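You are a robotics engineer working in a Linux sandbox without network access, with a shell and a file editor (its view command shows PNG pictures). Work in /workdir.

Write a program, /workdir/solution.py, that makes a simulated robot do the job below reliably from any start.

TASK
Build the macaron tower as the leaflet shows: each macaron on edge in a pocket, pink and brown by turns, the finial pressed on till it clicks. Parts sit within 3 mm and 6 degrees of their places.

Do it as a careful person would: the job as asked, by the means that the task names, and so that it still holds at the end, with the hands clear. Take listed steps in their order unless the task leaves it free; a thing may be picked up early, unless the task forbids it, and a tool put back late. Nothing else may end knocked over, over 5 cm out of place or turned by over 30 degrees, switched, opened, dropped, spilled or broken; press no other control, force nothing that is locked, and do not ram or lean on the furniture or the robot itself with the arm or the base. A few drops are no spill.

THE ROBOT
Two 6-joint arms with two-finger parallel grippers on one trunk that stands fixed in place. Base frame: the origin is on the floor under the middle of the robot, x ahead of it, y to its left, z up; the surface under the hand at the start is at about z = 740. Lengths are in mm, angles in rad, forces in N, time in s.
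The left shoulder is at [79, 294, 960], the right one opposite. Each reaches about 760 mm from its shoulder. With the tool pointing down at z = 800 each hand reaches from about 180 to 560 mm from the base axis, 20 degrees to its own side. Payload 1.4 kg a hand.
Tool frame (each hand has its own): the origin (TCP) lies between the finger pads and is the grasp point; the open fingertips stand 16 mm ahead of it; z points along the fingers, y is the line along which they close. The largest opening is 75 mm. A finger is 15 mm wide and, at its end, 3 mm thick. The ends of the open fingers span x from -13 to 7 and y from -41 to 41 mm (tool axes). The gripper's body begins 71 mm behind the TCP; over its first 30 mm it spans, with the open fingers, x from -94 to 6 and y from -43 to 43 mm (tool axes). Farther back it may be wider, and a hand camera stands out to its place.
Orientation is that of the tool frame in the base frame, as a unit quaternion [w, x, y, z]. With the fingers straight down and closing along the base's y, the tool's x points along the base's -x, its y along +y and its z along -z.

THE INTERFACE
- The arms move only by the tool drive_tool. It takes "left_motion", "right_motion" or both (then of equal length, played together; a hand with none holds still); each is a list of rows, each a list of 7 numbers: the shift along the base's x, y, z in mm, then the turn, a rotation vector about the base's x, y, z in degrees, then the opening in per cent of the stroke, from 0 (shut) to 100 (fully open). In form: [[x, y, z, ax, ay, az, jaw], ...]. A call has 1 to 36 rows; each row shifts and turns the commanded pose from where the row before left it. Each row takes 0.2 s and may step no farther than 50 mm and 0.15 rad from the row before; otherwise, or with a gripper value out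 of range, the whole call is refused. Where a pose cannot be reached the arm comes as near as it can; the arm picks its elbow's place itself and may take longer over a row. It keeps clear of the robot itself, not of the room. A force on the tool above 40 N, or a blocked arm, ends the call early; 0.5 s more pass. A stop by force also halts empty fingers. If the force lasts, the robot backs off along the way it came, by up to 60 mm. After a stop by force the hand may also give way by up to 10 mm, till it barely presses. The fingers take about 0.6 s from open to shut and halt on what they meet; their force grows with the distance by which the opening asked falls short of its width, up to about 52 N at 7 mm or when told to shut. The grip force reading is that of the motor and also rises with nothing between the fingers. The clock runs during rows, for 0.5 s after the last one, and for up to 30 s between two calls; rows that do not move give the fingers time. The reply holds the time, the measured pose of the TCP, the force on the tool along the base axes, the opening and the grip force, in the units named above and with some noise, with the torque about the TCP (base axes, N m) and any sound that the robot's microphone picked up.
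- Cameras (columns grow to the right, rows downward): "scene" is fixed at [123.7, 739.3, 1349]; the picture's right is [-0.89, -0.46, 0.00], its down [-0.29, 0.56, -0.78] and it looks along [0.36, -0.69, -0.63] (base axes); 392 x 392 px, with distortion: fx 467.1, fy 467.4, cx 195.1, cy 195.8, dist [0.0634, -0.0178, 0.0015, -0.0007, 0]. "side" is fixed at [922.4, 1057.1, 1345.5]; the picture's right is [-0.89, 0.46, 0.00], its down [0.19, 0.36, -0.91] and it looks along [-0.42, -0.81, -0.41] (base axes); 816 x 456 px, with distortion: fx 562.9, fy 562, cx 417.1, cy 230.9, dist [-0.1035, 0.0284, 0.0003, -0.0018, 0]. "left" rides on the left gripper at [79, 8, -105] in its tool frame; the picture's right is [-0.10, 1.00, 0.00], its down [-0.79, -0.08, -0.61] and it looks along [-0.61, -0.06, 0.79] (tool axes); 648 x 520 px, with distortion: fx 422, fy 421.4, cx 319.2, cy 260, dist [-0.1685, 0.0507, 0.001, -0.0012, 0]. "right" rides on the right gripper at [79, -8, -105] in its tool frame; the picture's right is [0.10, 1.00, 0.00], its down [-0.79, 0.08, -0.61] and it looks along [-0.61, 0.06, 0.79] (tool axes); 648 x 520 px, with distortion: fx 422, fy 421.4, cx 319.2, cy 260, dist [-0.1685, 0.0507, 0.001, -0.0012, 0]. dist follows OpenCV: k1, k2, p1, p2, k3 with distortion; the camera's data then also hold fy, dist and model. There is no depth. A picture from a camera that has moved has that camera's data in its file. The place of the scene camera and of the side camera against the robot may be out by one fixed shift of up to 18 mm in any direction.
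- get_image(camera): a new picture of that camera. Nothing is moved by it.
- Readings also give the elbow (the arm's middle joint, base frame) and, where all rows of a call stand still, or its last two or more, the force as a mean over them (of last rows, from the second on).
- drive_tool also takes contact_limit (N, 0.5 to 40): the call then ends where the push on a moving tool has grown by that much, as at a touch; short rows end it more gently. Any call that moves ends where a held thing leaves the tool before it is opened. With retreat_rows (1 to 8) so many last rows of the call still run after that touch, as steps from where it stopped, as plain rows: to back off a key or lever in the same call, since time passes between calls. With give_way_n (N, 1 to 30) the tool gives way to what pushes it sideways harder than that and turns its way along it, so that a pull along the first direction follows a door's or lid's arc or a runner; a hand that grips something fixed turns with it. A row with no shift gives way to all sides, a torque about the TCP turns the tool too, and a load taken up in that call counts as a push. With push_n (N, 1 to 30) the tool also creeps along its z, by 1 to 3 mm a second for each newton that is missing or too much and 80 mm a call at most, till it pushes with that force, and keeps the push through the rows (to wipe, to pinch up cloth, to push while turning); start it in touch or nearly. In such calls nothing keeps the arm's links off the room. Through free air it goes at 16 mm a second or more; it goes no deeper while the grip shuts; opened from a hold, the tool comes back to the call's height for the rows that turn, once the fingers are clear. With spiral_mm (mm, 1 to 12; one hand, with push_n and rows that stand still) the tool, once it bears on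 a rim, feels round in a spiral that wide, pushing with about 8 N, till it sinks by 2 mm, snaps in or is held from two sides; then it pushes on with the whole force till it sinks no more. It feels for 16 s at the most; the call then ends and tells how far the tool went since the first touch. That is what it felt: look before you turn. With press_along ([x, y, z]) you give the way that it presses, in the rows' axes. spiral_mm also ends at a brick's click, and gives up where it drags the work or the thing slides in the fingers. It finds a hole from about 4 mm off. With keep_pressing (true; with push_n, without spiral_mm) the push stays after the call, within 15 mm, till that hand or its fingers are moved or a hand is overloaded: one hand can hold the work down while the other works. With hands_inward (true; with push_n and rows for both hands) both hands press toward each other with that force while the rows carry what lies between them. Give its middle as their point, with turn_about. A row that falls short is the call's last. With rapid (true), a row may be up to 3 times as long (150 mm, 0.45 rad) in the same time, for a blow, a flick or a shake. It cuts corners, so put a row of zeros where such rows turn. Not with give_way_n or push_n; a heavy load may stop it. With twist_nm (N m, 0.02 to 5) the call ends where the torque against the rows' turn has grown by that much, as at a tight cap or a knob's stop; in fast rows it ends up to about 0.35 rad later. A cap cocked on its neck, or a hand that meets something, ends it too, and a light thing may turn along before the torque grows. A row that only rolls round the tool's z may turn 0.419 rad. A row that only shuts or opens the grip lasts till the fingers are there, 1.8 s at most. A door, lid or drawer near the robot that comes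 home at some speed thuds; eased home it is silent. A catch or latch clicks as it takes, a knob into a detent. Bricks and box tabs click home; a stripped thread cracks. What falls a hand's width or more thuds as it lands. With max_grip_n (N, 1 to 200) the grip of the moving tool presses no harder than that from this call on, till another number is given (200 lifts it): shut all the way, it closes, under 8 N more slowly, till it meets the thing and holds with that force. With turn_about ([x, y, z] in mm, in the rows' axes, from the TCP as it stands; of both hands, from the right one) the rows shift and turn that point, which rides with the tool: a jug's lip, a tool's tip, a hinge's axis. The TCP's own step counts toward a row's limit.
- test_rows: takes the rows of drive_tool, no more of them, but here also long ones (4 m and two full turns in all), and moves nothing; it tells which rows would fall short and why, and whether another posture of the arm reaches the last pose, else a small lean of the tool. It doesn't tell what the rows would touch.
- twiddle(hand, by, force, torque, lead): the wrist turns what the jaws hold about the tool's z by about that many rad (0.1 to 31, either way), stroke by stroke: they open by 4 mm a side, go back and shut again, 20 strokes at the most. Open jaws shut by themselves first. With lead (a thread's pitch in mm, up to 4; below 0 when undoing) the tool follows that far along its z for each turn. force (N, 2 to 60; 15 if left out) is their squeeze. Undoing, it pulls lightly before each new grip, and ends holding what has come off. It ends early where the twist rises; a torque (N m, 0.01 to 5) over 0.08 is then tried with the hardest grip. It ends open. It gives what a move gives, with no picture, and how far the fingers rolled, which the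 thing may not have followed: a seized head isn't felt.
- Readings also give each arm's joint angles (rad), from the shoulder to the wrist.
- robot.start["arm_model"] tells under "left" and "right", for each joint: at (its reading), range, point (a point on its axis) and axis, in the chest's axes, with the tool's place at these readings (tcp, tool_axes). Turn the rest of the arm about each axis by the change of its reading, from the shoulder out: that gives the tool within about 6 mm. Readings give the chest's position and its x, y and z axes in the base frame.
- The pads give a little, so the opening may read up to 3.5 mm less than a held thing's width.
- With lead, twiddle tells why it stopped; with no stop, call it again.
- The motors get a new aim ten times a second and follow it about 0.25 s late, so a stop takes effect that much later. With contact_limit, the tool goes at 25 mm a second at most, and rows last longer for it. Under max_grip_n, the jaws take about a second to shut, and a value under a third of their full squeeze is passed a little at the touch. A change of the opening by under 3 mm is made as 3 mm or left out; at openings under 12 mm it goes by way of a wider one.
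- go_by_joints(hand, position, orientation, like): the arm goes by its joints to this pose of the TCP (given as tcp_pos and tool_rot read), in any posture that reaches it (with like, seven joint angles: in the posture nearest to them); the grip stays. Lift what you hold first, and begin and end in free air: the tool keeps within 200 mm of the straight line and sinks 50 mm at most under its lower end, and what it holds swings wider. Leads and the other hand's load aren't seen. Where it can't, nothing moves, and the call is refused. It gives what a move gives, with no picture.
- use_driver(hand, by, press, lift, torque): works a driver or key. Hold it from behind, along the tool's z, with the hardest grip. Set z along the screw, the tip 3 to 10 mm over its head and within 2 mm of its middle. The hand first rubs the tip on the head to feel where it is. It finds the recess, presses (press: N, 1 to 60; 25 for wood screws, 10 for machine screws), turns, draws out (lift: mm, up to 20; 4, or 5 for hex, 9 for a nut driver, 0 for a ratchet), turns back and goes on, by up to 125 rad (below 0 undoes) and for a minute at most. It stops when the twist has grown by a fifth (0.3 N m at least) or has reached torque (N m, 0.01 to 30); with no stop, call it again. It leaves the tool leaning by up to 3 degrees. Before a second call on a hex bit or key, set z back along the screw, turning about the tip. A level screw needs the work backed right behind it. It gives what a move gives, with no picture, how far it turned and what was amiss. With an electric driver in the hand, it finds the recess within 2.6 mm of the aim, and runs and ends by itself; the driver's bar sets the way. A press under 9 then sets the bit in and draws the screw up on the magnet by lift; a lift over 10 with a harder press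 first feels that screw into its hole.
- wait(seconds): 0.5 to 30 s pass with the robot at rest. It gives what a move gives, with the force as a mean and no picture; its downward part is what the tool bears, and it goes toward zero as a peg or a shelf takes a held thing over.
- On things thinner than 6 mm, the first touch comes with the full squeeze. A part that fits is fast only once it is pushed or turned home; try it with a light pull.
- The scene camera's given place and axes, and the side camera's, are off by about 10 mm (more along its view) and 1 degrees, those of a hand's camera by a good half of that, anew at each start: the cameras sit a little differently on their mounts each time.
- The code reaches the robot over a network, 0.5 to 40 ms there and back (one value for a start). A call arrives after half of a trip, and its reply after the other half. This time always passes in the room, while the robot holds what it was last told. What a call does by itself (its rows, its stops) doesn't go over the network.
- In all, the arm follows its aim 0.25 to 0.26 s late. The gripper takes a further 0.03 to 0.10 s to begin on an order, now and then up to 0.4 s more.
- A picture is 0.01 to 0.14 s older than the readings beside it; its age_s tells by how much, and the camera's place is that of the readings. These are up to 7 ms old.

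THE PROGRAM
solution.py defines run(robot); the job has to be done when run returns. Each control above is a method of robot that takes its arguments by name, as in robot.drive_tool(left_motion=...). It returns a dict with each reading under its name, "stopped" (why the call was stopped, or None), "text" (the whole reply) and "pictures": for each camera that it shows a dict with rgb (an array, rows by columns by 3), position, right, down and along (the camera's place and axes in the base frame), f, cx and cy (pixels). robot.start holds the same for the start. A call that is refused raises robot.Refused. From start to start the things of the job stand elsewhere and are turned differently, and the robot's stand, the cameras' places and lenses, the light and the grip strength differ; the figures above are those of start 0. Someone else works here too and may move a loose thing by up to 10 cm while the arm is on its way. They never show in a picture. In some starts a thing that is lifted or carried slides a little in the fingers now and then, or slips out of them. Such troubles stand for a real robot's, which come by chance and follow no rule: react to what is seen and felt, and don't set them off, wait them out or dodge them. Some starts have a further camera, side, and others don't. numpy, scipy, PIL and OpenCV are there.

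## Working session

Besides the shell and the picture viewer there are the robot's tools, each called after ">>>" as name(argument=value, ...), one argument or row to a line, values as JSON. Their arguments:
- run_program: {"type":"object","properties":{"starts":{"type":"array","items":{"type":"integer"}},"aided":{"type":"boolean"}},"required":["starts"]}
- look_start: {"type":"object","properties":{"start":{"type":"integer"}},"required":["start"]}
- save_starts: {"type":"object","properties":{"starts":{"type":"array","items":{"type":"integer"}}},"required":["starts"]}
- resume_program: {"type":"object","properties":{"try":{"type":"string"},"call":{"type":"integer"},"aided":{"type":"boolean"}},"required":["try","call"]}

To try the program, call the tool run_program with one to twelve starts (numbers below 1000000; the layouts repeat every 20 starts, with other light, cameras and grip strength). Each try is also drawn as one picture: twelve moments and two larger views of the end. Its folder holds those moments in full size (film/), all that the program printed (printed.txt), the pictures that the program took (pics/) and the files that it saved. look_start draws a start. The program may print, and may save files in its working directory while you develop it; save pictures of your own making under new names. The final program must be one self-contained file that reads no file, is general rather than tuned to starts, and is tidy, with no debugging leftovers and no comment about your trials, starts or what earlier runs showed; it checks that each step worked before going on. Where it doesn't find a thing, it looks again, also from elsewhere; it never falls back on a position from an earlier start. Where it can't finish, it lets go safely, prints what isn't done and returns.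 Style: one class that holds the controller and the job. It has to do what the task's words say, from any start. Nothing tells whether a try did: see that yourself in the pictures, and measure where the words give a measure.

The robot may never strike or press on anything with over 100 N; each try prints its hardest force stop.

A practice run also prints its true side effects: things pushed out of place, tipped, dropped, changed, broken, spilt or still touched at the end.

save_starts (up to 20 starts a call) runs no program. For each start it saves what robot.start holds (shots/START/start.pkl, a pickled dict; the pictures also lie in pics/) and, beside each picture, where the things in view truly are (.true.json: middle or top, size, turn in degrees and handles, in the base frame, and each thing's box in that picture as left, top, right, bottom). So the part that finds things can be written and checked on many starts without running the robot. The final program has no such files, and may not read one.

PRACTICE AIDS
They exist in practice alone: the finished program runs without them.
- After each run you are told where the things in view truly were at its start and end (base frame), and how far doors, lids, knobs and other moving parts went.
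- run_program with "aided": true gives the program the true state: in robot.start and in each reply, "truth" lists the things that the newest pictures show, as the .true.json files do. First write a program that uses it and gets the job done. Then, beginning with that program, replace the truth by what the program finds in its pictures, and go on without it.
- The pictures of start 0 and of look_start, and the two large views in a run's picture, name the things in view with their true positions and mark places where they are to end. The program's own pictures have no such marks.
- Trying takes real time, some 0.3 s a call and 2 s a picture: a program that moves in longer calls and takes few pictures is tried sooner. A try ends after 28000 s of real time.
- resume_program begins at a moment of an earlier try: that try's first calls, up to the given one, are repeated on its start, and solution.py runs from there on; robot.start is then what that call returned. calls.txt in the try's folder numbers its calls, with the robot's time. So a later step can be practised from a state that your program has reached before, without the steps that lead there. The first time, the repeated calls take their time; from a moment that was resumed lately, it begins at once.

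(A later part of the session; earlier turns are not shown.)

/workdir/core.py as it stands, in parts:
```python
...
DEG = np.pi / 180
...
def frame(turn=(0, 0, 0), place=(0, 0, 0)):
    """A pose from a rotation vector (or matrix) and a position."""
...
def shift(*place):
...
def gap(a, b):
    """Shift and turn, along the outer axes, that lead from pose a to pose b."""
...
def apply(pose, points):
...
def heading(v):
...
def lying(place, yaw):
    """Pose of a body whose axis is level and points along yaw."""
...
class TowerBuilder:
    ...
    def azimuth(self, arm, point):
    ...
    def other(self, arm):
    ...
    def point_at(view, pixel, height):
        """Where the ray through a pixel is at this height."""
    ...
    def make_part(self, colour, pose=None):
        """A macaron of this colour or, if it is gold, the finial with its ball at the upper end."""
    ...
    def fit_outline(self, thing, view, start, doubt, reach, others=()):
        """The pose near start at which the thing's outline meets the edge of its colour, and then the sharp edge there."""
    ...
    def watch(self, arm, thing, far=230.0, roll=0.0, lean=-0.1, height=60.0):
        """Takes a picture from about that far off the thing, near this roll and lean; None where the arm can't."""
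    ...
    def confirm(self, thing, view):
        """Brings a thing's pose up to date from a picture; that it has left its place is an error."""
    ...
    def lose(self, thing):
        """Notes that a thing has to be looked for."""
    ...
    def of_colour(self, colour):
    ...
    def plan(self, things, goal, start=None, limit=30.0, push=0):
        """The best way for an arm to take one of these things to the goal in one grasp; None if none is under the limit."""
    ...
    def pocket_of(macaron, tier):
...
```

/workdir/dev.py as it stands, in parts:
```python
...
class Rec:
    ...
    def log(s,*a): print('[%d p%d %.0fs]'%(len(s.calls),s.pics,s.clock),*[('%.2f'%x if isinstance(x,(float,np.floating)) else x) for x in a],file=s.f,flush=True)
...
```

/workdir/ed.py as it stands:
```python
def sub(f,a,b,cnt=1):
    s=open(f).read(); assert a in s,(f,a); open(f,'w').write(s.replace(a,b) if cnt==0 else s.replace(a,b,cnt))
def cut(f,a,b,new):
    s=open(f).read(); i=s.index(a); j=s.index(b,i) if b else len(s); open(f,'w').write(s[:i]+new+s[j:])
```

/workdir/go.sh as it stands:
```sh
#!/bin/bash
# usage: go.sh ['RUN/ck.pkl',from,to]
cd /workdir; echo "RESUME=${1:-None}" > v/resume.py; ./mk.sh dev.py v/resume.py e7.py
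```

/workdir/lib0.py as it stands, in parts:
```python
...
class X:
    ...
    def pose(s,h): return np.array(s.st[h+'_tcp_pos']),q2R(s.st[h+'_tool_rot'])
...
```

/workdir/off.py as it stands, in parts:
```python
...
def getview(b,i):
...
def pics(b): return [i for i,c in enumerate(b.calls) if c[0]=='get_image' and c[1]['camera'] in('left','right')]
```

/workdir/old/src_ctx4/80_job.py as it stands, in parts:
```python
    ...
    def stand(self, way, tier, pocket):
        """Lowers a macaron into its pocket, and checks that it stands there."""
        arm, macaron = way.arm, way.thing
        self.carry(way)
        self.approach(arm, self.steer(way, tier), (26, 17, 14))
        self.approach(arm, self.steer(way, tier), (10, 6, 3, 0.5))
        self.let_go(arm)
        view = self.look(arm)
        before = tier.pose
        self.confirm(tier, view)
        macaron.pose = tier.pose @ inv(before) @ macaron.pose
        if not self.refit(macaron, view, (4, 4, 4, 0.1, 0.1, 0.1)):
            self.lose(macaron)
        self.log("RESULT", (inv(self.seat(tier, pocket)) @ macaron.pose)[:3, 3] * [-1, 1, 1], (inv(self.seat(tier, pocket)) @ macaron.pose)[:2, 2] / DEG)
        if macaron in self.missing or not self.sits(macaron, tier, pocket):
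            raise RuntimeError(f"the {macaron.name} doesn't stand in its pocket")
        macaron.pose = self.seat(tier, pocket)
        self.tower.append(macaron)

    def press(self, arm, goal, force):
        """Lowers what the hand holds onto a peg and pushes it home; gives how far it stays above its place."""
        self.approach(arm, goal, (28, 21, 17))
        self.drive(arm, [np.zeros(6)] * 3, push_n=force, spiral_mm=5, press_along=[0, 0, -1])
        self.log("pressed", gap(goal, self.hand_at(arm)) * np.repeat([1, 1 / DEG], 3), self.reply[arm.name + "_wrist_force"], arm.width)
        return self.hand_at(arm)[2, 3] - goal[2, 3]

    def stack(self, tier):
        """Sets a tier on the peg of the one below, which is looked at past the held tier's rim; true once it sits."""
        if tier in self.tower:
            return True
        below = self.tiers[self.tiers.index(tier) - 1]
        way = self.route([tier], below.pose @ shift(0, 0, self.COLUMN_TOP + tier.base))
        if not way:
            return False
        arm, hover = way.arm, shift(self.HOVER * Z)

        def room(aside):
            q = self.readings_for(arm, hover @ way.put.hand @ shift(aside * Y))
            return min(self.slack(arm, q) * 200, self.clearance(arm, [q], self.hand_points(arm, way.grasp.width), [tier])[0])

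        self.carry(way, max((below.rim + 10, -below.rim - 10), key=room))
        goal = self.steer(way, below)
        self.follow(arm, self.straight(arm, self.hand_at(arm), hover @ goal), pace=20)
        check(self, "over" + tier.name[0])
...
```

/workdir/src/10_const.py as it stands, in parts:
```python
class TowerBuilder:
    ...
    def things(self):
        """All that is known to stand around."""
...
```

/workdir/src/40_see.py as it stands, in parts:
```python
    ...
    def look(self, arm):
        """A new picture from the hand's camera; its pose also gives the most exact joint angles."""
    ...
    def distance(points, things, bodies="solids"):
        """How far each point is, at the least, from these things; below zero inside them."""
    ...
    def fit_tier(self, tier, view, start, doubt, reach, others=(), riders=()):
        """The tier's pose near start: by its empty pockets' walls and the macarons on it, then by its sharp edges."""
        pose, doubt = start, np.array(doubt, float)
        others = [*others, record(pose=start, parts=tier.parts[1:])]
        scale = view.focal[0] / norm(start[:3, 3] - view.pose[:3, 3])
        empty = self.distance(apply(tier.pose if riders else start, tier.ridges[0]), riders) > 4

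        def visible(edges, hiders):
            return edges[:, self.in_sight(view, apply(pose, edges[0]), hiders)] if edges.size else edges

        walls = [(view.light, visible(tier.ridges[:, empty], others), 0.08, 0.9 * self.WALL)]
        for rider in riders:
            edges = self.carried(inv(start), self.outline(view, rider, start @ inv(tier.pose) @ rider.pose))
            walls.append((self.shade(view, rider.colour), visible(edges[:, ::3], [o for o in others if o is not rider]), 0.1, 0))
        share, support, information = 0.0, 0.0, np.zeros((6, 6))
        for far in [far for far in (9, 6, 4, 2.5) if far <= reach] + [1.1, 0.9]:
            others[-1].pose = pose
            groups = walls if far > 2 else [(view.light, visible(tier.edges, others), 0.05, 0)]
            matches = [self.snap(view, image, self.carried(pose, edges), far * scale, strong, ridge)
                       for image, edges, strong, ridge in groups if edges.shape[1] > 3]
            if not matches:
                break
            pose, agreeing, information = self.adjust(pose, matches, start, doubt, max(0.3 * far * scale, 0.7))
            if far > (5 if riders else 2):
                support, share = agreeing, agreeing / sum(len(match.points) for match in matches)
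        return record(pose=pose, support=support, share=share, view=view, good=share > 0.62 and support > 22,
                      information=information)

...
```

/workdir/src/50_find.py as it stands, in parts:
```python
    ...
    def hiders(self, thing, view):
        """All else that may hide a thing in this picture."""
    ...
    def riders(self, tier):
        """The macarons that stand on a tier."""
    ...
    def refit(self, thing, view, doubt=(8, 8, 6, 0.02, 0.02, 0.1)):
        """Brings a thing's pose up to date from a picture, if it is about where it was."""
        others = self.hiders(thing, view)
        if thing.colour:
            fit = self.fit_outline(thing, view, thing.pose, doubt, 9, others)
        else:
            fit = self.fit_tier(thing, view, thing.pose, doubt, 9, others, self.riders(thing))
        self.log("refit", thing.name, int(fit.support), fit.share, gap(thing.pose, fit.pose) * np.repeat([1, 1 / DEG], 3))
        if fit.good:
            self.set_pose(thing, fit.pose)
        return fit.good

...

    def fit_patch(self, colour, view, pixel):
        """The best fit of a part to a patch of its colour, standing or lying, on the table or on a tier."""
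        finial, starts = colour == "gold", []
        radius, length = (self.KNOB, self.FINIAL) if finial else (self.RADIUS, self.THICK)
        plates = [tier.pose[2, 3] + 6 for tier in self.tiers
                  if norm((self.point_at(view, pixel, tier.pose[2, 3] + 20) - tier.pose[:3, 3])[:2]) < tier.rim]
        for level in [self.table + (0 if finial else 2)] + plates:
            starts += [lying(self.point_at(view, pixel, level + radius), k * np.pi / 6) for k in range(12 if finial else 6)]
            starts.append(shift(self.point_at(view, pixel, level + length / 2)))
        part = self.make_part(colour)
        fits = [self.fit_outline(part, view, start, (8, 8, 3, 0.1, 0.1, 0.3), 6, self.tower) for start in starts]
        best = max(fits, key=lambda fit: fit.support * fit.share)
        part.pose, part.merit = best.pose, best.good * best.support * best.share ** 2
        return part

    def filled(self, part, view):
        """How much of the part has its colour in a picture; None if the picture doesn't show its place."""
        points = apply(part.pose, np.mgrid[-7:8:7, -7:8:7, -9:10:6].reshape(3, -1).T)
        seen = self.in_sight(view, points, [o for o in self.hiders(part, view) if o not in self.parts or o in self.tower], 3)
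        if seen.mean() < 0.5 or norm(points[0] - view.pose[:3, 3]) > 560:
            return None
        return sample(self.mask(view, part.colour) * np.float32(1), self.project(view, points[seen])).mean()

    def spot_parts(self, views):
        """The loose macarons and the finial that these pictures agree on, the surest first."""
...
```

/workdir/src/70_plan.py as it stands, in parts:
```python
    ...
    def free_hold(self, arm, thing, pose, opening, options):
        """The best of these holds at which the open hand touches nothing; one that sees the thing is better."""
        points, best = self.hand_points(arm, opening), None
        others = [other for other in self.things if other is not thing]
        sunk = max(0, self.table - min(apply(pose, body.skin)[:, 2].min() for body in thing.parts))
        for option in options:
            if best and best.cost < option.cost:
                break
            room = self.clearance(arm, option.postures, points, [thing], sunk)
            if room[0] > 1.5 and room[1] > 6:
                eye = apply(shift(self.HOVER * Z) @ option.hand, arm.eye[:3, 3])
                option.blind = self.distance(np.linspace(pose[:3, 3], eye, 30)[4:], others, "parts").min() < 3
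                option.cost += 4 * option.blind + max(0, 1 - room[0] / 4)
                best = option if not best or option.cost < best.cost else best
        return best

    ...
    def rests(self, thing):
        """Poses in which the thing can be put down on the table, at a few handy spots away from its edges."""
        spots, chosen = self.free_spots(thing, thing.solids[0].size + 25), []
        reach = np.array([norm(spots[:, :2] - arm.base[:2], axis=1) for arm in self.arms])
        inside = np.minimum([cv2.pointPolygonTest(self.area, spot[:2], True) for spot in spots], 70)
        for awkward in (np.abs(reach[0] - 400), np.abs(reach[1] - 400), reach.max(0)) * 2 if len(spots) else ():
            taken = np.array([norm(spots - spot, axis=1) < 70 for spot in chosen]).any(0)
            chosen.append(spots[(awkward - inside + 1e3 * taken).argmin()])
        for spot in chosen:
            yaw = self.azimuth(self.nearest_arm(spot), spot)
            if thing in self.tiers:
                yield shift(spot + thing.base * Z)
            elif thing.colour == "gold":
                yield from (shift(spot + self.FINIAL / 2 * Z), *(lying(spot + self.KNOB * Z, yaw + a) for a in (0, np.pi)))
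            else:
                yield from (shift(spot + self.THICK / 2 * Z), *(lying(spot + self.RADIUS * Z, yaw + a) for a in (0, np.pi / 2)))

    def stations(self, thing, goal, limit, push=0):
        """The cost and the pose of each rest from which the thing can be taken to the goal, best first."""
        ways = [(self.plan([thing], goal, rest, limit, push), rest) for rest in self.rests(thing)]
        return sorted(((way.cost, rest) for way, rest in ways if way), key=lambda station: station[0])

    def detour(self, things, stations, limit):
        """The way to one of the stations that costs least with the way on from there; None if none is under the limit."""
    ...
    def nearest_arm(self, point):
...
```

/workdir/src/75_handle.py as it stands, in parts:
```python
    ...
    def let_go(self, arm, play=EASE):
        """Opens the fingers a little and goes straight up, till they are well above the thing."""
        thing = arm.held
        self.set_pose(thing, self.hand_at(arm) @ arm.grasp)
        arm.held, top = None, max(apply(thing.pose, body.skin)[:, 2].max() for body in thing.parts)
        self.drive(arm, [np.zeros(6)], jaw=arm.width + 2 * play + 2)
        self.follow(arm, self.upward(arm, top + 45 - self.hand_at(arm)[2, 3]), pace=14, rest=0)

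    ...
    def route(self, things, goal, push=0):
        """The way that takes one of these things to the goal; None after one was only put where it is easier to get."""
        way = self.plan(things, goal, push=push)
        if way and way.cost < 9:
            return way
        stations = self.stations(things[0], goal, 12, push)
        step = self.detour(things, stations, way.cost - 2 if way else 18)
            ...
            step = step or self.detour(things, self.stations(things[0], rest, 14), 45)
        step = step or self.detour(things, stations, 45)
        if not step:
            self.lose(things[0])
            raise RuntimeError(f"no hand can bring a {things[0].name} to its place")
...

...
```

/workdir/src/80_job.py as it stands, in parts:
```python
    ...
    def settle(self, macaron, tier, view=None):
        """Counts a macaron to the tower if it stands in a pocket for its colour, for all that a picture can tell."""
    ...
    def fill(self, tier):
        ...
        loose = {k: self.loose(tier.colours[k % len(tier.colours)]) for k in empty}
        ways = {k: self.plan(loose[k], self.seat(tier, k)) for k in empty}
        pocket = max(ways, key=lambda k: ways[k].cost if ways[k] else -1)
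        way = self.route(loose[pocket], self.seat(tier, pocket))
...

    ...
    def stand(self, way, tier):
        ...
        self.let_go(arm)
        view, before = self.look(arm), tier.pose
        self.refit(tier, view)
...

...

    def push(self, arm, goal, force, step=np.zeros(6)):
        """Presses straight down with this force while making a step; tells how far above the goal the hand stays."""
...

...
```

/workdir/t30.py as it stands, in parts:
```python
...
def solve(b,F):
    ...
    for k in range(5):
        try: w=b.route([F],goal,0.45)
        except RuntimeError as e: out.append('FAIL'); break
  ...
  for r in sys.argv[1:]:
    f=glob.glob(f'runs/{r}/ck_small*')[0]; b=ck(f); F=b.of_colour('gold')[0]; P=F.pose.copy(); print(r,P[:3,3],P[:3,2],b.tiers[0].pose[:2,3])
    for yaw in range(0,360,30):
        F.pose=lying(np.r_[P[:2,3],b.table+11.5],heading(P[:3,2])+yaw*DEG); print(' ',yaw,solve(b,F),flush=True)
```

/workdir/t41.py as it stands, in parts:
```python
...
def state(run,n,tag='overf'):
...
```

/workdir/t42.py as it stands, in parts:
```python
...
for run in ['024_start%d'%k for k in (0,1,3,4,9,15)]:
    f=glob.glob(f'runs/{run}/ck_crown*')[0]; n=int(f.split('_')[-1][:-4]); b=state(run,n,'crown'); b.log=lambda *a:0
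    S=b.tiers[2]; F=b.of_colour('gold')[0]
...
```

```bash
cd /workdir && cat > /tmp/e4.py <<'E'
from ed import *
f='src/70_plan.py'
cut(f,'''        for spot in chosen:
            yaw = self.azimuth(self.nearest_arm(spot), spot)''','    def stations(','''        as_it_is = heading(thing.pose[:, 2]) - self.azimuth(self.nearest_arm(thing.pose[:3, 3]), thing.pose[:3, 3])
        for spot in chosen:
            yaw = self.azimuth(self.nearest_arm(spot), spot)
            if thing in self.tiers:
                yield shift(spot + thing.base * Z)
            elif thing.colour == "gold":
                yield from (shift(spot + self.FINIAL / 2 * Z), *(lying(spot + self.KNOB * Z, yaw + a) for a in (0, np.pi, as_it_is)))
            else:
                yield from (shift(spot + self.THICK / 2 * Z), *(lying(spot + self.RADIUS * Z, yaw + a) for a in (0, np.pi / 2)))

''')
f='src/75_handle.py'
sub(f,'''        step = step or self.detour(things, stations, 45)
''','''        step = step or self.detour(things, stations, 45)
        step = step or self.detour(things, [(0, rest) for rest in self.rests(things[0]) if norm(gap(rest, things[0].pose)) > 40], 45)
''')
sub('t30.py','goal,0.45','goal,30')
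sub('t30.py',"F=b.of_colour('gold')[0];","F=b.of_colour('gold')[0]; vars(F).update(vars(b.make_part('gold',F.pose)),identity=F.identity); b.shunned=[];")
sub('t30.py','range(0,360,30)','range(0,360,45)')
E
PYTHONPATH=/workdir python3 /tmp/e4.py; ./go.sh; (python3 t30.py 024_start0 024_start4 022_start6 024_start9 > /tmp/a.txt 2>&1 &  python3 t30.py 022_start8 022_start17 024_start1 022_start12 > /tmp/b.txt 2>&1; wait); cat /tmp/a.txt /tmp/b.txt
```

```text
Still running in the background as job /tmp/bash_jobs.1000/e1d496bcbb33 (pid 8140).
```

```bash
cat /tmp/a.txt /tmp/b.txt
```

```text
024_start0 [ 383.2  -339.79  751.56] [-0.95 -0.3  -0.06] [390.22  36.97]
  0 r15 w24 d0.7 53/38 @530,-10 | r10 w24 d0.7 23/22 t34
  45 r2 w24 d0.0 8/8 @510,-170 | r13 w24 d0.5 38/53 @540,60 | l6 w24 d0.7 15/15 t135
  90 r4 w41 d3.0 0/0 @510,-170 | r13 w24 d1.2 45/45 @530,-10 | r10 w24 d0.7 23/22 t127
  135 r4 w41 d3.0 0/0 @510,-170 | r13 w24 d1.2 45/45 @530,-10 | r10 w24 d0.7 23/22 t117
  180 r4 w41 d3.7 8/8 @510,-170 | r13 w24 d1.2 45/45 @530,-10 | r10 w24 d0.7 23/22 t117
  225 r11 w41 d3.7 30/30 @530,-10 | l12 w24 d1.2 45/45 @450,180 | l4 w24 d0.7 15/15 t29
  270 r13 w24 d1.2 45/45 @530,-10 | r10 w24 d0.7 23/22 t34
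  315 r3 w24 d1.2 15/15 @510,-100 | l13 w24 d1.2 45/45 @450,180 | l4 w24 d0.7 15/15 t30
024_start4 [ 567.36 -386.54  756.75] [0.5  0.86 0.03] [412.76 -66.01]
  0 r6 w41 d3.7 15/15 @520,-170 | r12 w24 d1.2 45/45 @580,-250 | r5 w24 d0.7 15/15 t36
  45 r12 w24 d1.2 45/45 @580,-250 | r5 w24 d0.7 15/15 t7
  90 r12 w24 d1.2 45/45 @580,-250 | r5 w24 d0.7 15/15 t6
  135 r12 w24 d1.2 45/45 @580,-250 | r5 w24 d0.7 15/15 t5
  180 r6 w41 d3.7 15/15 @520,-170 | r13 w24 d0.5 38/53 @520,-170 | r4 w24 d0.7 15/15 t37
  225 r7 w41 d3.7 15/15 @520,-170 | r12 w24 d1.2 45/45 @580,-250 | r5 w24 d0.7 15/15 t42
  270 r8 w41 d3.7 15/15 @520,-170 | r12 w24 d1.2 45/45 @580,-250 | r5 w24 d0.7 15/15 t44
  315 r7 w41 d3.0 8/8 @520,-170 | r12 w24 d1.2 45/45 @580,-250 | r5 w24 d0.7 15/15 t43
022_start6 [ 687.71 -324.88  752.56] [-1.    0.08 -0.02] [417.03 -32.55]
  0 r12 w24 d1.2 45/45 @520,-150 | r5 w24 d0.7 15/15 t7
  45 r14 w24 d1.2 45/45 @520,-150 | r5 w24 d0.7 15/15 t21
  90 r17 w41 d3.7 38/38 @520,-150 | r13 w24 d1.2 45/45 @520,-150 | r5 w24 d0.7 15/15 t39
022_start8 [ 704.48 -246.9   752.05] [-0.5   0.86 -0.01] [363.49  89.99]
  0 r20 w41 d3.7 45/45 @530,-170 | r12 w24 d1.2 45/45 @490,10 | l3 w24 d0.0 0/1 t33
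  45 r13 w24 d1.2 45/45 @490,10 | l3 w24 d0.0 0/1 t8
  90 r14 w24 d1.2 45/45 @490,10 | l3 w24 d0.0 0/1 t7
  135 r20 w41 d3.7 45/45 @530,-170 | r12 w24 d1.2 45/45 @490,10 | l3 w24 d0.0 0/1 t84
  180 r20 w41 d3.7 45/45 @530,-170 | r3 w24 d0.7 8/8 @530,-170 | r12 w24 d1.2 45/45 @490,10 | l3 w24 d0.0 0/1 t145
  225 r17 w24 d0.7 45/45 @530,-170 | r5 w41 d3.0 0/0 @530,-170 | r12 w24 d1.2 45/45 @490,10 | l3 w24 d0.0 0/1 t144
  270 r17 w24 d0.7 45/45 @530,-170 | r5 w41 d3.0 0/0 @530,-170 | r12 w24 d1.2 45/45 @490,10 | l3 w24 d0.0 0/1 t131
  315 r20 w41 d3.7 45/45 @560,0 | l12 w24 d1.2 45/45 @450,210 | l2 w24 d0.0 0/1 t22
Traceback (most recent call last):
  File "/workdir/t30.py", line 15, in <module>
    f=glob.glob(f'runs/{r}/ck_small*')[0]; b=ck(f); F=b.of_colour('gold')[0]; vars(F).update(vars(b.make_part('gold',F.pose)),identity=F.identity); b.shunned=[]; P=F.pose.copy(); print(r,P[:3,3],P[:3,2],b.tiers[0].pose[:2,3])
      ~~~~~~~~~~~~~~~~~~~~~~~~~~~~~~~~^^^
IndexError: list index out of range
```

```bash
cd /workdir && kill -- -$(cat /tmp/bash_jobs.1000/e1d496bcbb33/pid); cat > /tmp/e5.py <<'E'
from ed import *
f='src/50_find.py'
cut(f,'    def fit_patch(','    def filled(','''    def fit_patch(self, colour, view, pixel):
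        """The best fit of a part to a patch of its colour: upright, on its side or else tipped, on the table or on a tier."""
        part, fits = self.make_part(colour), []
        levels = [self.table + 1] + [tier.pose[2, 3] + 4 for tier in self.tiers
                                     if norm((self.point_at(view, pixel, tier.pose[2, 3] + 20) - tier.pose[:3, 3])[:2]) < tier.rim]
        for tilt, yaws in ((0, 1), (90 * DEG, 12 if colour == "gold" else 6), (50 * DEG, 12)):
            for level, k in itertools.product(levels, range(yaws)):
                turn = frame(k * 30 * DEG * Z) @ frame(tilt * Y)
                start = shift(self.point_at(view, pixel, level - self.heights(part, turn).min())) @ turn
                fits.append(self.fit_outline(part, view, start, (8, 8, 3, 0.1, 0.1, 0.3), 6, self.tower))
            best = max(fits, key=lambda fit: fit.support * fit.share)
            part.pose, part.merit = best.pose, best.good * best.support * best.share ** 2
            if tilt and (not self.tower or best.good and best.share > 0.85):
                break
        return part

    @staticmethod
    def heights(thing, pose):
        """How high the points of a thing's surface are at this pose."""
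        return np.concatenate([apply(pose, body.skin)[:, 2] for body in thing.parts])

''')
sub('src/70_plan.py','min(apply(pose, body.skin)[:, 2].min() for body in thing.parts)','self.heights(thing, pose).min()')
sub('src/75_handle.py','max(apply(thing.pose, body.skin)[:, 2].max() for body in thing.parts)','self.heights(thing, thing.pose).max()')
sub(f,'''            fit = self.fit_outline(thing, view, thing.pose, doubt, 9, others)
''','''            for aside in (0 * X, 8 * X, -8 * X, 8 * Y, -8 * Y):
                fit = self.fit_outline(thing, view, shift(aside) @ thing.pose, doubt, 9, others)
                if fit.good:
                    break
''')
E
PYTHONPATH=/workdir python3 /tmp/e5.py; ./go.sh; cat > t49.py <<'E'
from t41 import *
for run,tag,n,I in [('024_start0','crown',781,None),('024_start9','crown',528,None),('024_start4','crown',None,None)]:
    if n is None: n=int(glob.glob(f'runs/{run}/ck_crown*')[0].split('_')[-1][:-4])
    b=state(run,n,tag); S=b.tiers[2]
    for i in [i for i in pics(b) if i>=n]:
        v=getview(b,i); b.refit(S,v)
        for r in b.riders(S):
            seat=b.seat(S,b.pocket_of(r,S)); out=[]
            for th in (0,0.65,-0.65):
                f=b.fit_outline(r,v,seat@frame(th*Y,(3*abs(th),0,10*th)),np.repeat([4,0.15],3),6,b.hiders(r,v)); o=inv(seat)@f.pose
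                out.append('%s %3d %.2f %s %.0f'%('G' if f.good else '-',f.support,f.share,o[:3,3].round(0),-o[0,2]/DEG))
            print(run,i,' | '.join(out),b.filled(r,v))
        t=time.time(); b.tower=[m for m in b.tower if m.colour!='yellow']; F=[p for p in b.spot_parts([v])]; print([(p.name,(inv(S.pose)@p.pose)[:3,2:].T) for p in F],time.time()-t); b=state(run,n,tag); S=b.tiers[2]
E
python3 t49.py
```

```text
refit small tier 46 0.6208035 [ 1.21  0.38  1.21  0.36  0.22 -1.66]
024_start0 783 G  80 1.00 [ 1. -2. -0.] -0 | -  43 0.45 [1. 1. 4.] -31 | -  48 0.51 [ 3. -4. -6.] 21 0.8450792
024_start0 783 -  39 0.45 [ 0. -1.  2.] -6 | G 106 0.99 [ 2. -1.  6.] -50 | -  36 0.37 [ 0. -2. -4.] 30 0.9444444
024_start0 783 G  43 0.98 [-1.  1. -2.] 3 | -  20 1.00 [5. 2. 4.] -34 | G  37 0.86 [ 0.  1. -3.] 27 None
patch pink 350 [354.85 106.53 798.73] [-0.41  0.91 -0.07] 31.318478 None
patch green 350 [337.6   48.05 850.25] [ 0.65 -0.13  0.75] 24.491901 None
patch green 374 [362.49  87.5  853.57] [0.31 0.64 0.7 ] 17.023273 None
patch yellow 434 [381.04  75.91 903.85] [-0.38  0.92  0.02] 81.0 0.807673
[('yellow macaron', array([[ 1.  ,  0.01, -0.  ],
       [38.4 , -3.03, 19.31]]))] 16.830071449279785
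refit small tier 42 0.6206261 [-0.04  2.38 -2.99  0.12 -0.4  -2.09]
024_start0 785 G  28 0.97 [-0. -1.  0.] 3 | -   0 0.00 [2. 0. 7.] -35 | G  27 0.82 [-1. -1. -5.] 29 None
024_start0 785 -  45 0.46 [ 1. -0.  3.] -8 | G 100 0.98 [-1.  2.  8.] -50 | -  37 0.38 [ 1.  1. -6.] 35 0.9097222
024_start0 785 G  85 1.00 [-2. -1. -1.] -0 | -  36 0.43 [1. 3. 3.] -31 | -  41 0.48 [-0.  2. -4.] 17 0.81696427
patch brown 336 [460.75   9.73 794.14] [-0.95  0.29 -0.1 ] 32.418488 None
patch green 345 [414.35 -11.92 846.15] [-0.41  0.91  0.  ] 63.18796 None
patch pink 349 [307.86  22.31 763.49] [0.9  0.44 0.01] 29.0 None
patch green 360 [358.7   -6.16 847.15] [ 0.61  0.79 -0.02] 50.05839 None
patch green 378 [446.19  24.9  849.11] [ 0.99 -0.12  0.09] 17.533783 None
patch yellow 455 [428.91  35.33 901.41] [ 0.99 -0.13 -0.01] 85.0 0.8769531
patch gold 455 [431.31 210.28 755.81] [-0.99 -0.02  0.1 ] 34.864536 0.89749146
[('yellow macaron', array([[ -0.49,  -0.87,  -0.  ],
       [-19.42, -32.86,  21.86]]))] 11.317020177841187
refit small tier 48 0.64301676 [ 2.47  0.43 -0.35  0.08 -0.24 -1.03]
024_start0 787 G  87 1.00 [-1. -2. -0.] 0 | -  38 0.41 [1. 0. 4.] -30 | -  46 0.48 [ 0. -1. -5.] 21 0.8430176
024_start0 787 -  51 0.53 [-2. -3.  4.] -8 | G 106 1.00 [ 0. -2.  7.] -50 | -  42 0.44 [-3. -0. -6.] 37 0.9292806
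024_start0 787 G  42 0.95 [-2. -0. -3.] 5 | -  20 1.00 [4. 1. 4.] -34 | G  35 0.85 [-1.  0. -5.] 29 None
patch green 349 [337.49  47.75 848.98] [ 0.99 -0.11  0.  ] 26.158558 None
patch green 369 [358.31  -4.09 851.24] [ 0.61  0.79 -0.01] 37.07438 None
patch green 373 [365.24  89.68 849.99] [ 0.36 -0.68  0.63] 17.981958 None
patch yellow 436 [380.67  75.71 903.69] [-0.39  0.92  0.02] 87.0 0.85020614
[('yellow macaron', array([[ 1.  ,  0.01,  0.  ],
       [38.61, -1.95, 21.  ]]))] 17.500576972961426
refit small tier 52 0.6868977 [ 1.45  0.45 -0.28  0.33  0.33  1.43]
024_start9 529 -  42 0.46 [1. 2. 0.] 9 | -  32 0.32 [ 1. -1.  5.] -38 | G  99 0.99 [ 1.  0. -6.] 50 0.9869792
024_start9 529 G  97 0.98 [-0. -1.  0.] 1 | G  69 0.72 [3. 1. 3.] -22 | -  48 0.46 [ 1. -0. -6.] 28 0.94281685
024_start9 529 G  39 0.97 [-0.  0.  0.] -0 | -   0 0.00 [ 2. -0.  6.] -35 | -  18 0.51 [-0.  1. -5.] 31 None
patch green 348 [356.15  -7.67 851.01] [-0.16  0.7   0.7 ] 26.313042 None
patch green 361 [382.47 -60.17 850.14] [0.52 0.86 0.  ] 23.705776 None
patch pink 363 [407.84 -87.13 795.22] [ 0.07  1.   -0.  ] 35.59969 None
patch gold 398 [391.69 -43.39 904.49] [ 0.03 -0.08  1.  ] 26.306883 0.7995063
patch yellow 399 [394.65 -45.44 901.33] [ 0.53  0.85 -0.01] 96.0302 0.9319119
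[('yellow macaron', array([[  0.52,   0.85,  -0.01],
       [-20.61, -33.33,  20.47]]))] 24.19368076324463
refit small tier 55 0.7055765 [ 2.37 -0.76 -0.69  0.16  0.36  1.71]
024_start9 531 -  46 0.48 [-2.  4.  0.] 10 | -  33 0.33 [-0. -1.  5.] -36 | G 105 0.98 [ 2. -0. -6.] 50 1.0
024_start9 531 G  96 0.97 [-1. -2.  1.] 1 | -  57 0.59 [3. 0. 4.] -23 | -  54 0.50 [ 0. -2. -5.] 26 0.90882707
024_start9 531 G  37 0.93 [-0.  0.  1.] 0 | -   0 0.00 [2. 0. 7.] -35 | -  21 0.60 [ 0.  0. -5.] 34 None
patch green 344 [360.99  -7.45 847.76] [ 0.72 -0.19  0.67] 34.651478 None
patch green 358 [382.5  -62.18 849.56] [0.39 0.91 0.11] 20.539413 None
patch pink 360 [404.19 -88.21 795.19] [ 0.17  0.99 -0.03] 28.71485 None
patch yellow 394 [395.03 -46.58 901.44] [ 0.53  0.85 -0.01] 90.26997 0.9201389
[('yellow macaron', array([[  0.53,   0.85,  -0.01],
       [-21.33, -33.22,  20.88]]))] 18.821937084197998
refit small tier 54 0.675 [ 2.54 -1.7   0.17  0.27  0.04  1.14]
024_start9 533 -  47 0.52 [0. 2. 0.] 11 | -  29 0.29 [ 1. -2.  6.] -36 | G  95 0.98 [ 1.  0. -6.] 50 1.0
024_start9 533 G  96 0.97 [-0. -1.  0.] 1 | -  57 0.60 [4. 2. 3.] -24 | -  53 0.50 [-1. -2. -6.] 31 0.9341363
024_start9 533 G  38 0.93 [-0.  0.  1.] 0 | -   0 0.00 [ 2. -0.  6.] -35 | -  17 0.49 [ 0.  0. -5.] 35 None
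patch green 344 [357.02  -9.17 850.72] [0.78 0.18 0.6 ] 24.471222 None
patch brown 347 [361.74  39.12 795.25] [0.63 0.45 0.63] 28.367546 None
patch green 357 [382.61 -62.83 850.92] [0.45 0.89 0.01] 28.00929 None
patch pink 359 [404.49 -89.25 796.2 ] [ 0.18  0.98 -0.06] 35.59969 None
patch yellow 395 [396.   -47.58 901.53] [ 0.54  0.84 -0.01] 90.26997 0.9444444
patch gold 395 [400.35 -46.69 897.58] [ 0.99 -0.13  0.01] 29.607431 0.8688965
[('yellow macaron', array([[  0.52,   0.85,  -0.01],
       [-20.08, -33.43,  20.3 ]]))] 17.458504915237427
refit small tier 68 1.0 [ 0.3  -0.58 -1.38 -0.27  0.03 -0.02]
024_start4 641 G  77 1.00 [ 1.  2. -0.] -0 | -  26 0.29 [1. 0. 5.] -30 | -  29 0.36 [-0. -0. -5.] 24 0.983619
024_start4 641 G  89 1.00 [-0. -0. -0.] 0 | -  55 0.59 [-1.  1.  5.] -22 | -  40 0.41 [ 4. -3. -7.] 24 0.9270833
024_start4 641 G  32 0.86 [-0. -1.  1.] 1 | -   0 0.00 [2. 0. 6.] -35 | -  20 0.67 [-2. -1. -3.] 28 None
patch brown 337 [339.17 -71.44 793.13] [ 0.82 -0.22  0.53] 20.689129 None
patch green 346 [ 378.55 -107.66  842.94] [ 0.66  0.75 -0.01] 59.0 None
patch green 358 [357.05 -56.57 845.87] [-0.98  0.21  0.03] 41.251698 None
patch yellow 395 [376.51 -57.15 898.67] [ 0.98 -0.18 -0.  ] 88.0 0.91585284
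patch yellow 408 [ 428.73 -101.09  897.77] [-0.34  0.94  0.01] 77.0 0.9996745
patch gold 408 [ 426.77 -101.68  899.52] [-0.   -0.03  1.  ] 30.382576 0.9
[('yellow macaron', array([[  0.51,  -0.86,   0.  ],
       [-18.5 ,  33.58,  20.21]])), ('yellow macaron', array([[  0.49,   0.87,   0.01],
       [-17.48, -34.65,  19.19]]))] 21.3293035030365
refit small tier 85 0.9770115 [ 0.73 -0.94 -1.12 -0.13 -0.12 -0.14]
024_start4 643 G  94 0.92 [-0.  1. -0.] -1 | G  69 0.69 [2. 2. 6.] -32 | -  48 0.45 [ 3.  3. -6.] 28 0.9513889
024_start4 643 G  76 0.99 [-0. -1. -0.] 0 | -  41 0.40 [ 2. -2.  5.] -23 | -  38 0.57 [ 1. -2. -5.] 32 0.9722222
024_start4 643 G  55 0.98 [-1. -1.  1.] 3 | G  30 0.80 [ 6. -0.  6.] -34 | -  28 0.64 [ 1. -0. -6.] 31 None
patch green 346 [ 378.86 -108.72  845.77] [ 0.65  0.76 -0.02] 40.00994 None
patch pink 351 [ 470.01 -117.65  792.98] [ 0.87 -0.49  0.02] 17.722012 None
patch green 378 [358.08 -59.62 848.66] [-0.98  0.19  0.02] 35.992306 None
patch yellow 387 [ 428.24 -101.58  898.91] [-0.32  0.95  0.01] 79.833145 0.9314236
patch yellow 419 [376.45 -57.09 899.09] [ 0.98 -0.19 -0.  ] 77.037346 0.89196426
patch gold 419 [376.04 -52.   894.85] [ 0.07  1.   -0.01] 25.77778 0.8291829
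[('yellow macaron', array([[  0.5 ,   0.86,   0.01],
       [-18.05, -34.08,  20.12]])), ('yellow macaron', array([[  0.5 ,  -0.86,  -0.01],
       [-18.51,  34.19,  20.44]]))] 25.88136625289917
```

```bash
cd /workdir && cat > /tmp/e6.py <<'E'
from ed import *
f='src/80_job.py'
sub(f,'''        ways = {k: self.plan(loose[k], self.seat(tier, k)) for k in empty}
''','''        strays = [part for k in empty for part in loose[k] if self.distance(part.pose[:3, 3], [tier]) < 25]
        if strays:
            loose = {k: strays[:1] for k in empty if strays[0] in loose[k]}
        ways = {k: self.plan(loose[k], self.seat(tier, k)) for k in loose}
''')
cut(f,'''        view, before = self.look(arm), tier.pose''','    def push(self','''        view = self.look(arm)
        self.refit(tier, view)
        if not self.examine(macaron, tier, view):
            self.lose(macaron)
        if macaron not in self.tower:
            raise RuntimeError(f"the {macaron.name} doesn't stand in its pocket")

    def examine(self, macaron, tier, view):
        """Finds whether a macaron stands in its pocket or has tipped to either side; false if the picture doesn't tell."""
        seat, hiders = self.seat(tier, self.pocket_of(macaron, tier)), self.hiders(macaron, view)
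        fits = [self.fit_outline(macaron, view, seat @ frame(tip * Y, 8 * tip * Z), np.repeat([4, 0.1], 3), 6, hiders)
                for tip in (0, 0.85, -0.85)]
        best = max(fits, key=lambda fit: fit.good * fit.support * fit.share ** 2)
        self.log("examine", macaron.name, [(int(fit.support), round(float(fit.share), 2)) for fit in fits])
        told = best.good and (best.share > 0.85 or best is fits[0] and best.support > 50 and best.share > 0.72)
        if told:
            macaron.pose = best.pose
            self.settle(macaron, tier, view)
        return told

    def inspect(self, tier):
        """Looks the tier over from above, till each macaron was seen well; true if none has left its pocket."""
        unseen, last = self.riders(tier), self.way.arm
        for arm, roll in ((last, 0), (last, 1.3), (last, -1.3), (self.other(last), 0)):
            view = unseen and self.watch(arm, tier, 250, roll, -0.3)
            if view:
                self.confirm(tier, view)
                unseen = [macaron for macaron in unseen if not self.examine(macaron, tier, view)]
                for macaron in list(unseen):
                    share = self.filled(macaron, view)
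                    if share is not None and share < 0.2:
                        self.lose(macaron)
                        unseen.remove(macaron)
        return len(self.riders(tier)) == tier.pockets

''')
sub('src/40_see.py','good=share > 0.62 and support > 22,\n                      information=information)','information=information,\n                      good=share > (0.52 if riders else 0.62) and support > 22)')
E
PYTHONPATH=/workdir python3 /tmp/e6.py; ./go.sh "('024_start9/ck_crown_528.pkl',8,9)"; grep -h -B1 RESULT runs/024_start*/log.txt | grep refit | awk '{print $7,$8}' | sort -k2 -n | head -12 | tr '\n' ';'; grep -h -A1 -E "refit (pink|brown|green|yellow)" runs/024_start*/log.txt | grep -B1 RESULT | grep refit | awk '{print $7,$8}' | sort -n | head -20 | tr '\n' ';'
```

```text
74 0.73;76 0.78;76 0.78;76 0.78;76 0.78;77 0.79;79 0.82;79 0.82;80 0.82;81 0.83;81 0.84;81 0.84;68 0.86;74 0.73;76 0.78;76 0.78;76 0.78;76 0.78;77 0.79;77 1.00;77 1.00;79 0.82;79 0.82;80 0.82;81 0.83;81 0.84;81 0.84;81 0.84;82 0.84;83 0.85;83 0.86;84 0.85;
```

>>> resume_program(
  try="024_start9",
  call=528,
)

```text
start 9: the program ran to its end; ended at 1006 s after 45 calls; force stops 0; side effects: none; picture: runs/026_start9/film.png
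truly, at the start (base frame, mm): large tier middle [428.0, 13.0, 785.0], turned 89.0 degrees; pink macaron middle [381.0, 186.0, 765.0], turned -88.0 degrees; brown macaron middle [437.0, 188.0, 765.0], turned -88.0 degrees; pink macaron middle [379.0, 252.0, 765.0], turned -88.0 degrees; brown macaron middle [435.0, 254.0, 765.0], turned -88.0 degrees; pink macaron middle [377.0, 318.0, 765.0], turned -88.0 degrees; brown macaron middle [433.0, 320.0, 765.0], turned -88.0 degrees; pink macaron middle [375.0, 384.0, 765.0], turned -88.0 degrees; brown macaron middle [431.0, 386.0, 765.0], turned -88.0 degrees; medium tier middle [605.0, 289.0, 774.0], turned -102.0 degrees; green macaron middle [419.0, -313.0, 765.0], turned -84.0 degrees; green macaron middle [412.0, -247.0, 765.0], turned -84.0 degrees; green macaron middle [406.0, -182.0, 765.0], turned -84.0 degrees; green macaron middle [363.0, -319.0, 765.0], turned -84.0 degrees; green macaron middle [356.0, -253.0, 765.0], turned -84.0 degrees; green macaron middle [350.0, -187.0, 765.0], turned -84.0 degrees
truly, at the end (base frame, mm): large tier middle [418.0, -7.0, 785.0], turned 88.0 degrees; pink macaron middle [414.0, -83.0, 787.0], turned -3.0 degrees; brown macaron middle [472.0, 46.0, 787.0], turned -47.0 degrees; pink macaron middle [493.0, -9.0, 787.0], turned 88.0 degrees; brown macaron middle [363.0, -60.0, 787.0], turned -47.0 degrees; pink macaron middle [420.0, 69.0, 787.0], turned 178.0 degrees; brown macaron middle [469.0, -63.0, 787.0], turned -140.0 degrees; pink macaron middle [342.0, -5.0, 787.0], turned 88.0 degrees; brown macaron middle [366.0, 50.0, 787.0], turned -137.0 degrees; medium tier middle [418.0, -7.0, 852.0], turned 87.0 degrees; green macaron middle [362.0, -2.0,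 843.0], turned -93.0 degrees; green macaron middle [443.0, -57.0, 843.0], turned -153.0 degrees; green macaron middle [473.0, -10.0, 843.0], turned -93.0 degrees; green macaron middle [389.0, -56.0, 843.0], turned 147.0 degrees; green macaron middle [391.0, 43.0, 843.0], turned -153.0 degrees; green macaron middle [446.0, 42.0, 843.0], turned -33.0 degrees
BUILT
```

```bash
cd /workdir; cut -c1-190 runs/026_start9/log.txt
```

```text
[2 p1 903s] refit small tier 52 0.67 [ 1.36  0.3  -0.77  0.42  0.15  1.81]
[2 p1 903s] examine yellow macaron [(43, 0.46), (36, 0.35), (96, 0.97)]
[2 p1 903s] RESULT [-1.49 -0.05 -6.22] [-49.78  -0.79]
[2 p1 903s] examine yellow macaron [(99, 1.0), (57, 0.55), (50, 0.49)]
[2 p1 903s] RESULT [ 0.45 -1.53  0.08] [-0.95 -1.86]
[2 p1 903s] examine yellow macaron [(37, 0.94), (5, 0.92), (16, 0.47)]
[2 p1 903s] RESULT [0.36 0.37 0.45] [ 1.04 -0.49]
[2 p1 903s] WAY left yellow macaron [399.42  15.97 899.87] 3.49 41.00 [ 0.68  0.65  1.23  1.07  1.48 -0.35] [ 0.21  0.99  1.32  0.86  1.84 -1.59] False False
[5 p2 930s] refit yellow macaron 77 1.00 [ 1.58  0.63  1.2   0.13  0.02 -0.41]
[10 p2 938s] took yellow macaron [ 1.25 -2.25  0.05 -0.21 -0.24 -0.31] 39.60 6.10
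[12 p3 943s] held yellow macaron 67 0.99 [-0.29  0.04  2.09  1.1  -0.69  0.93] 39.60
[20 p4 952s] refit yellow macaron 93 1.00 [-0.34  1.04  1.32  0.88 -0.42 -0.26]
[20 p4 952s] WAY left yellow macaron [529.41 281.91 753.54] 14.31 41.00 [-0.28  1.07  1.35  0.77  0.93  1.54] [ 0.56  0.18  2.14  0.01  1.2  -0.3 ] False False
[23 p5 969s] refit yellow macaron 95 1.00 [-1.57  4.15 -2.03 -0.09 -0.03  0.29]
[28 p5 976s] took yellow macaron [ 0.76 -0.53 -1.59  0.07 -0.08  0.19] 40.20 3.90
[31 p6 986s] refit small tier 68 0.84 [-0.44  4.35 -1.1  -0.73 -0.23  0.05]
[31 p6 986s] held yellow macaron 65 0.87 [ 0.75  0.14  0.96 -0.39 -3.47 -0.57] 40.20
[35 p7 990s] refit small tier 40 0.75 [ 0.68 -0.34 -0.13 -0.28  0.13  0.5 ]
[35 p7 990s] held yellow macaron 53 1.00 [-0.16 -0.06  0.38 -0.87 -2.09 -2.28] 40.20
[42 p8 997s] refit small tier 59 0.94 [-1.8  -1.9   1.01  0.39 -0.18  0.28]
[42 p8 997s] examine yellow macaron [(84, 1.0), (29, 0.36), (70, 0.86)]
[42 p8 997s] RESULT [-0.35 -2.63  0.14] [ 2.3 -0.9]
[44 p9 1001s] refit small tier 78 1.00 [ 3.54 -1.41  1.74 -0.28  0.33 -0.49]
[44 p9 1001s] examine yellow macaron [(94, 0.99), (33, 0.38), (45, 0.43)]
[44 p9 1001s] RESULT [-0.64  0.18  0.59] [ 1.06 -0.2 ]
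[44 p9 1001s] examine yellow macaron [(23, 0.92), (5, 0.38), (13, 0.57)]
[44 p9 1001s] RESULT [0.07 1.34 1.6 ] [-6.04  4.02]
[44 p9 1001s] examine yellow macaron [(94, 0.98), (54, 0.55), (39, 0.43)]
[44 p9 1001s] RESULT [-3.39 -4.23 -1.53] [-1.23 -0.05]
[44 p9 1001s] DONE last [417.29 -12.3  772.08]
```

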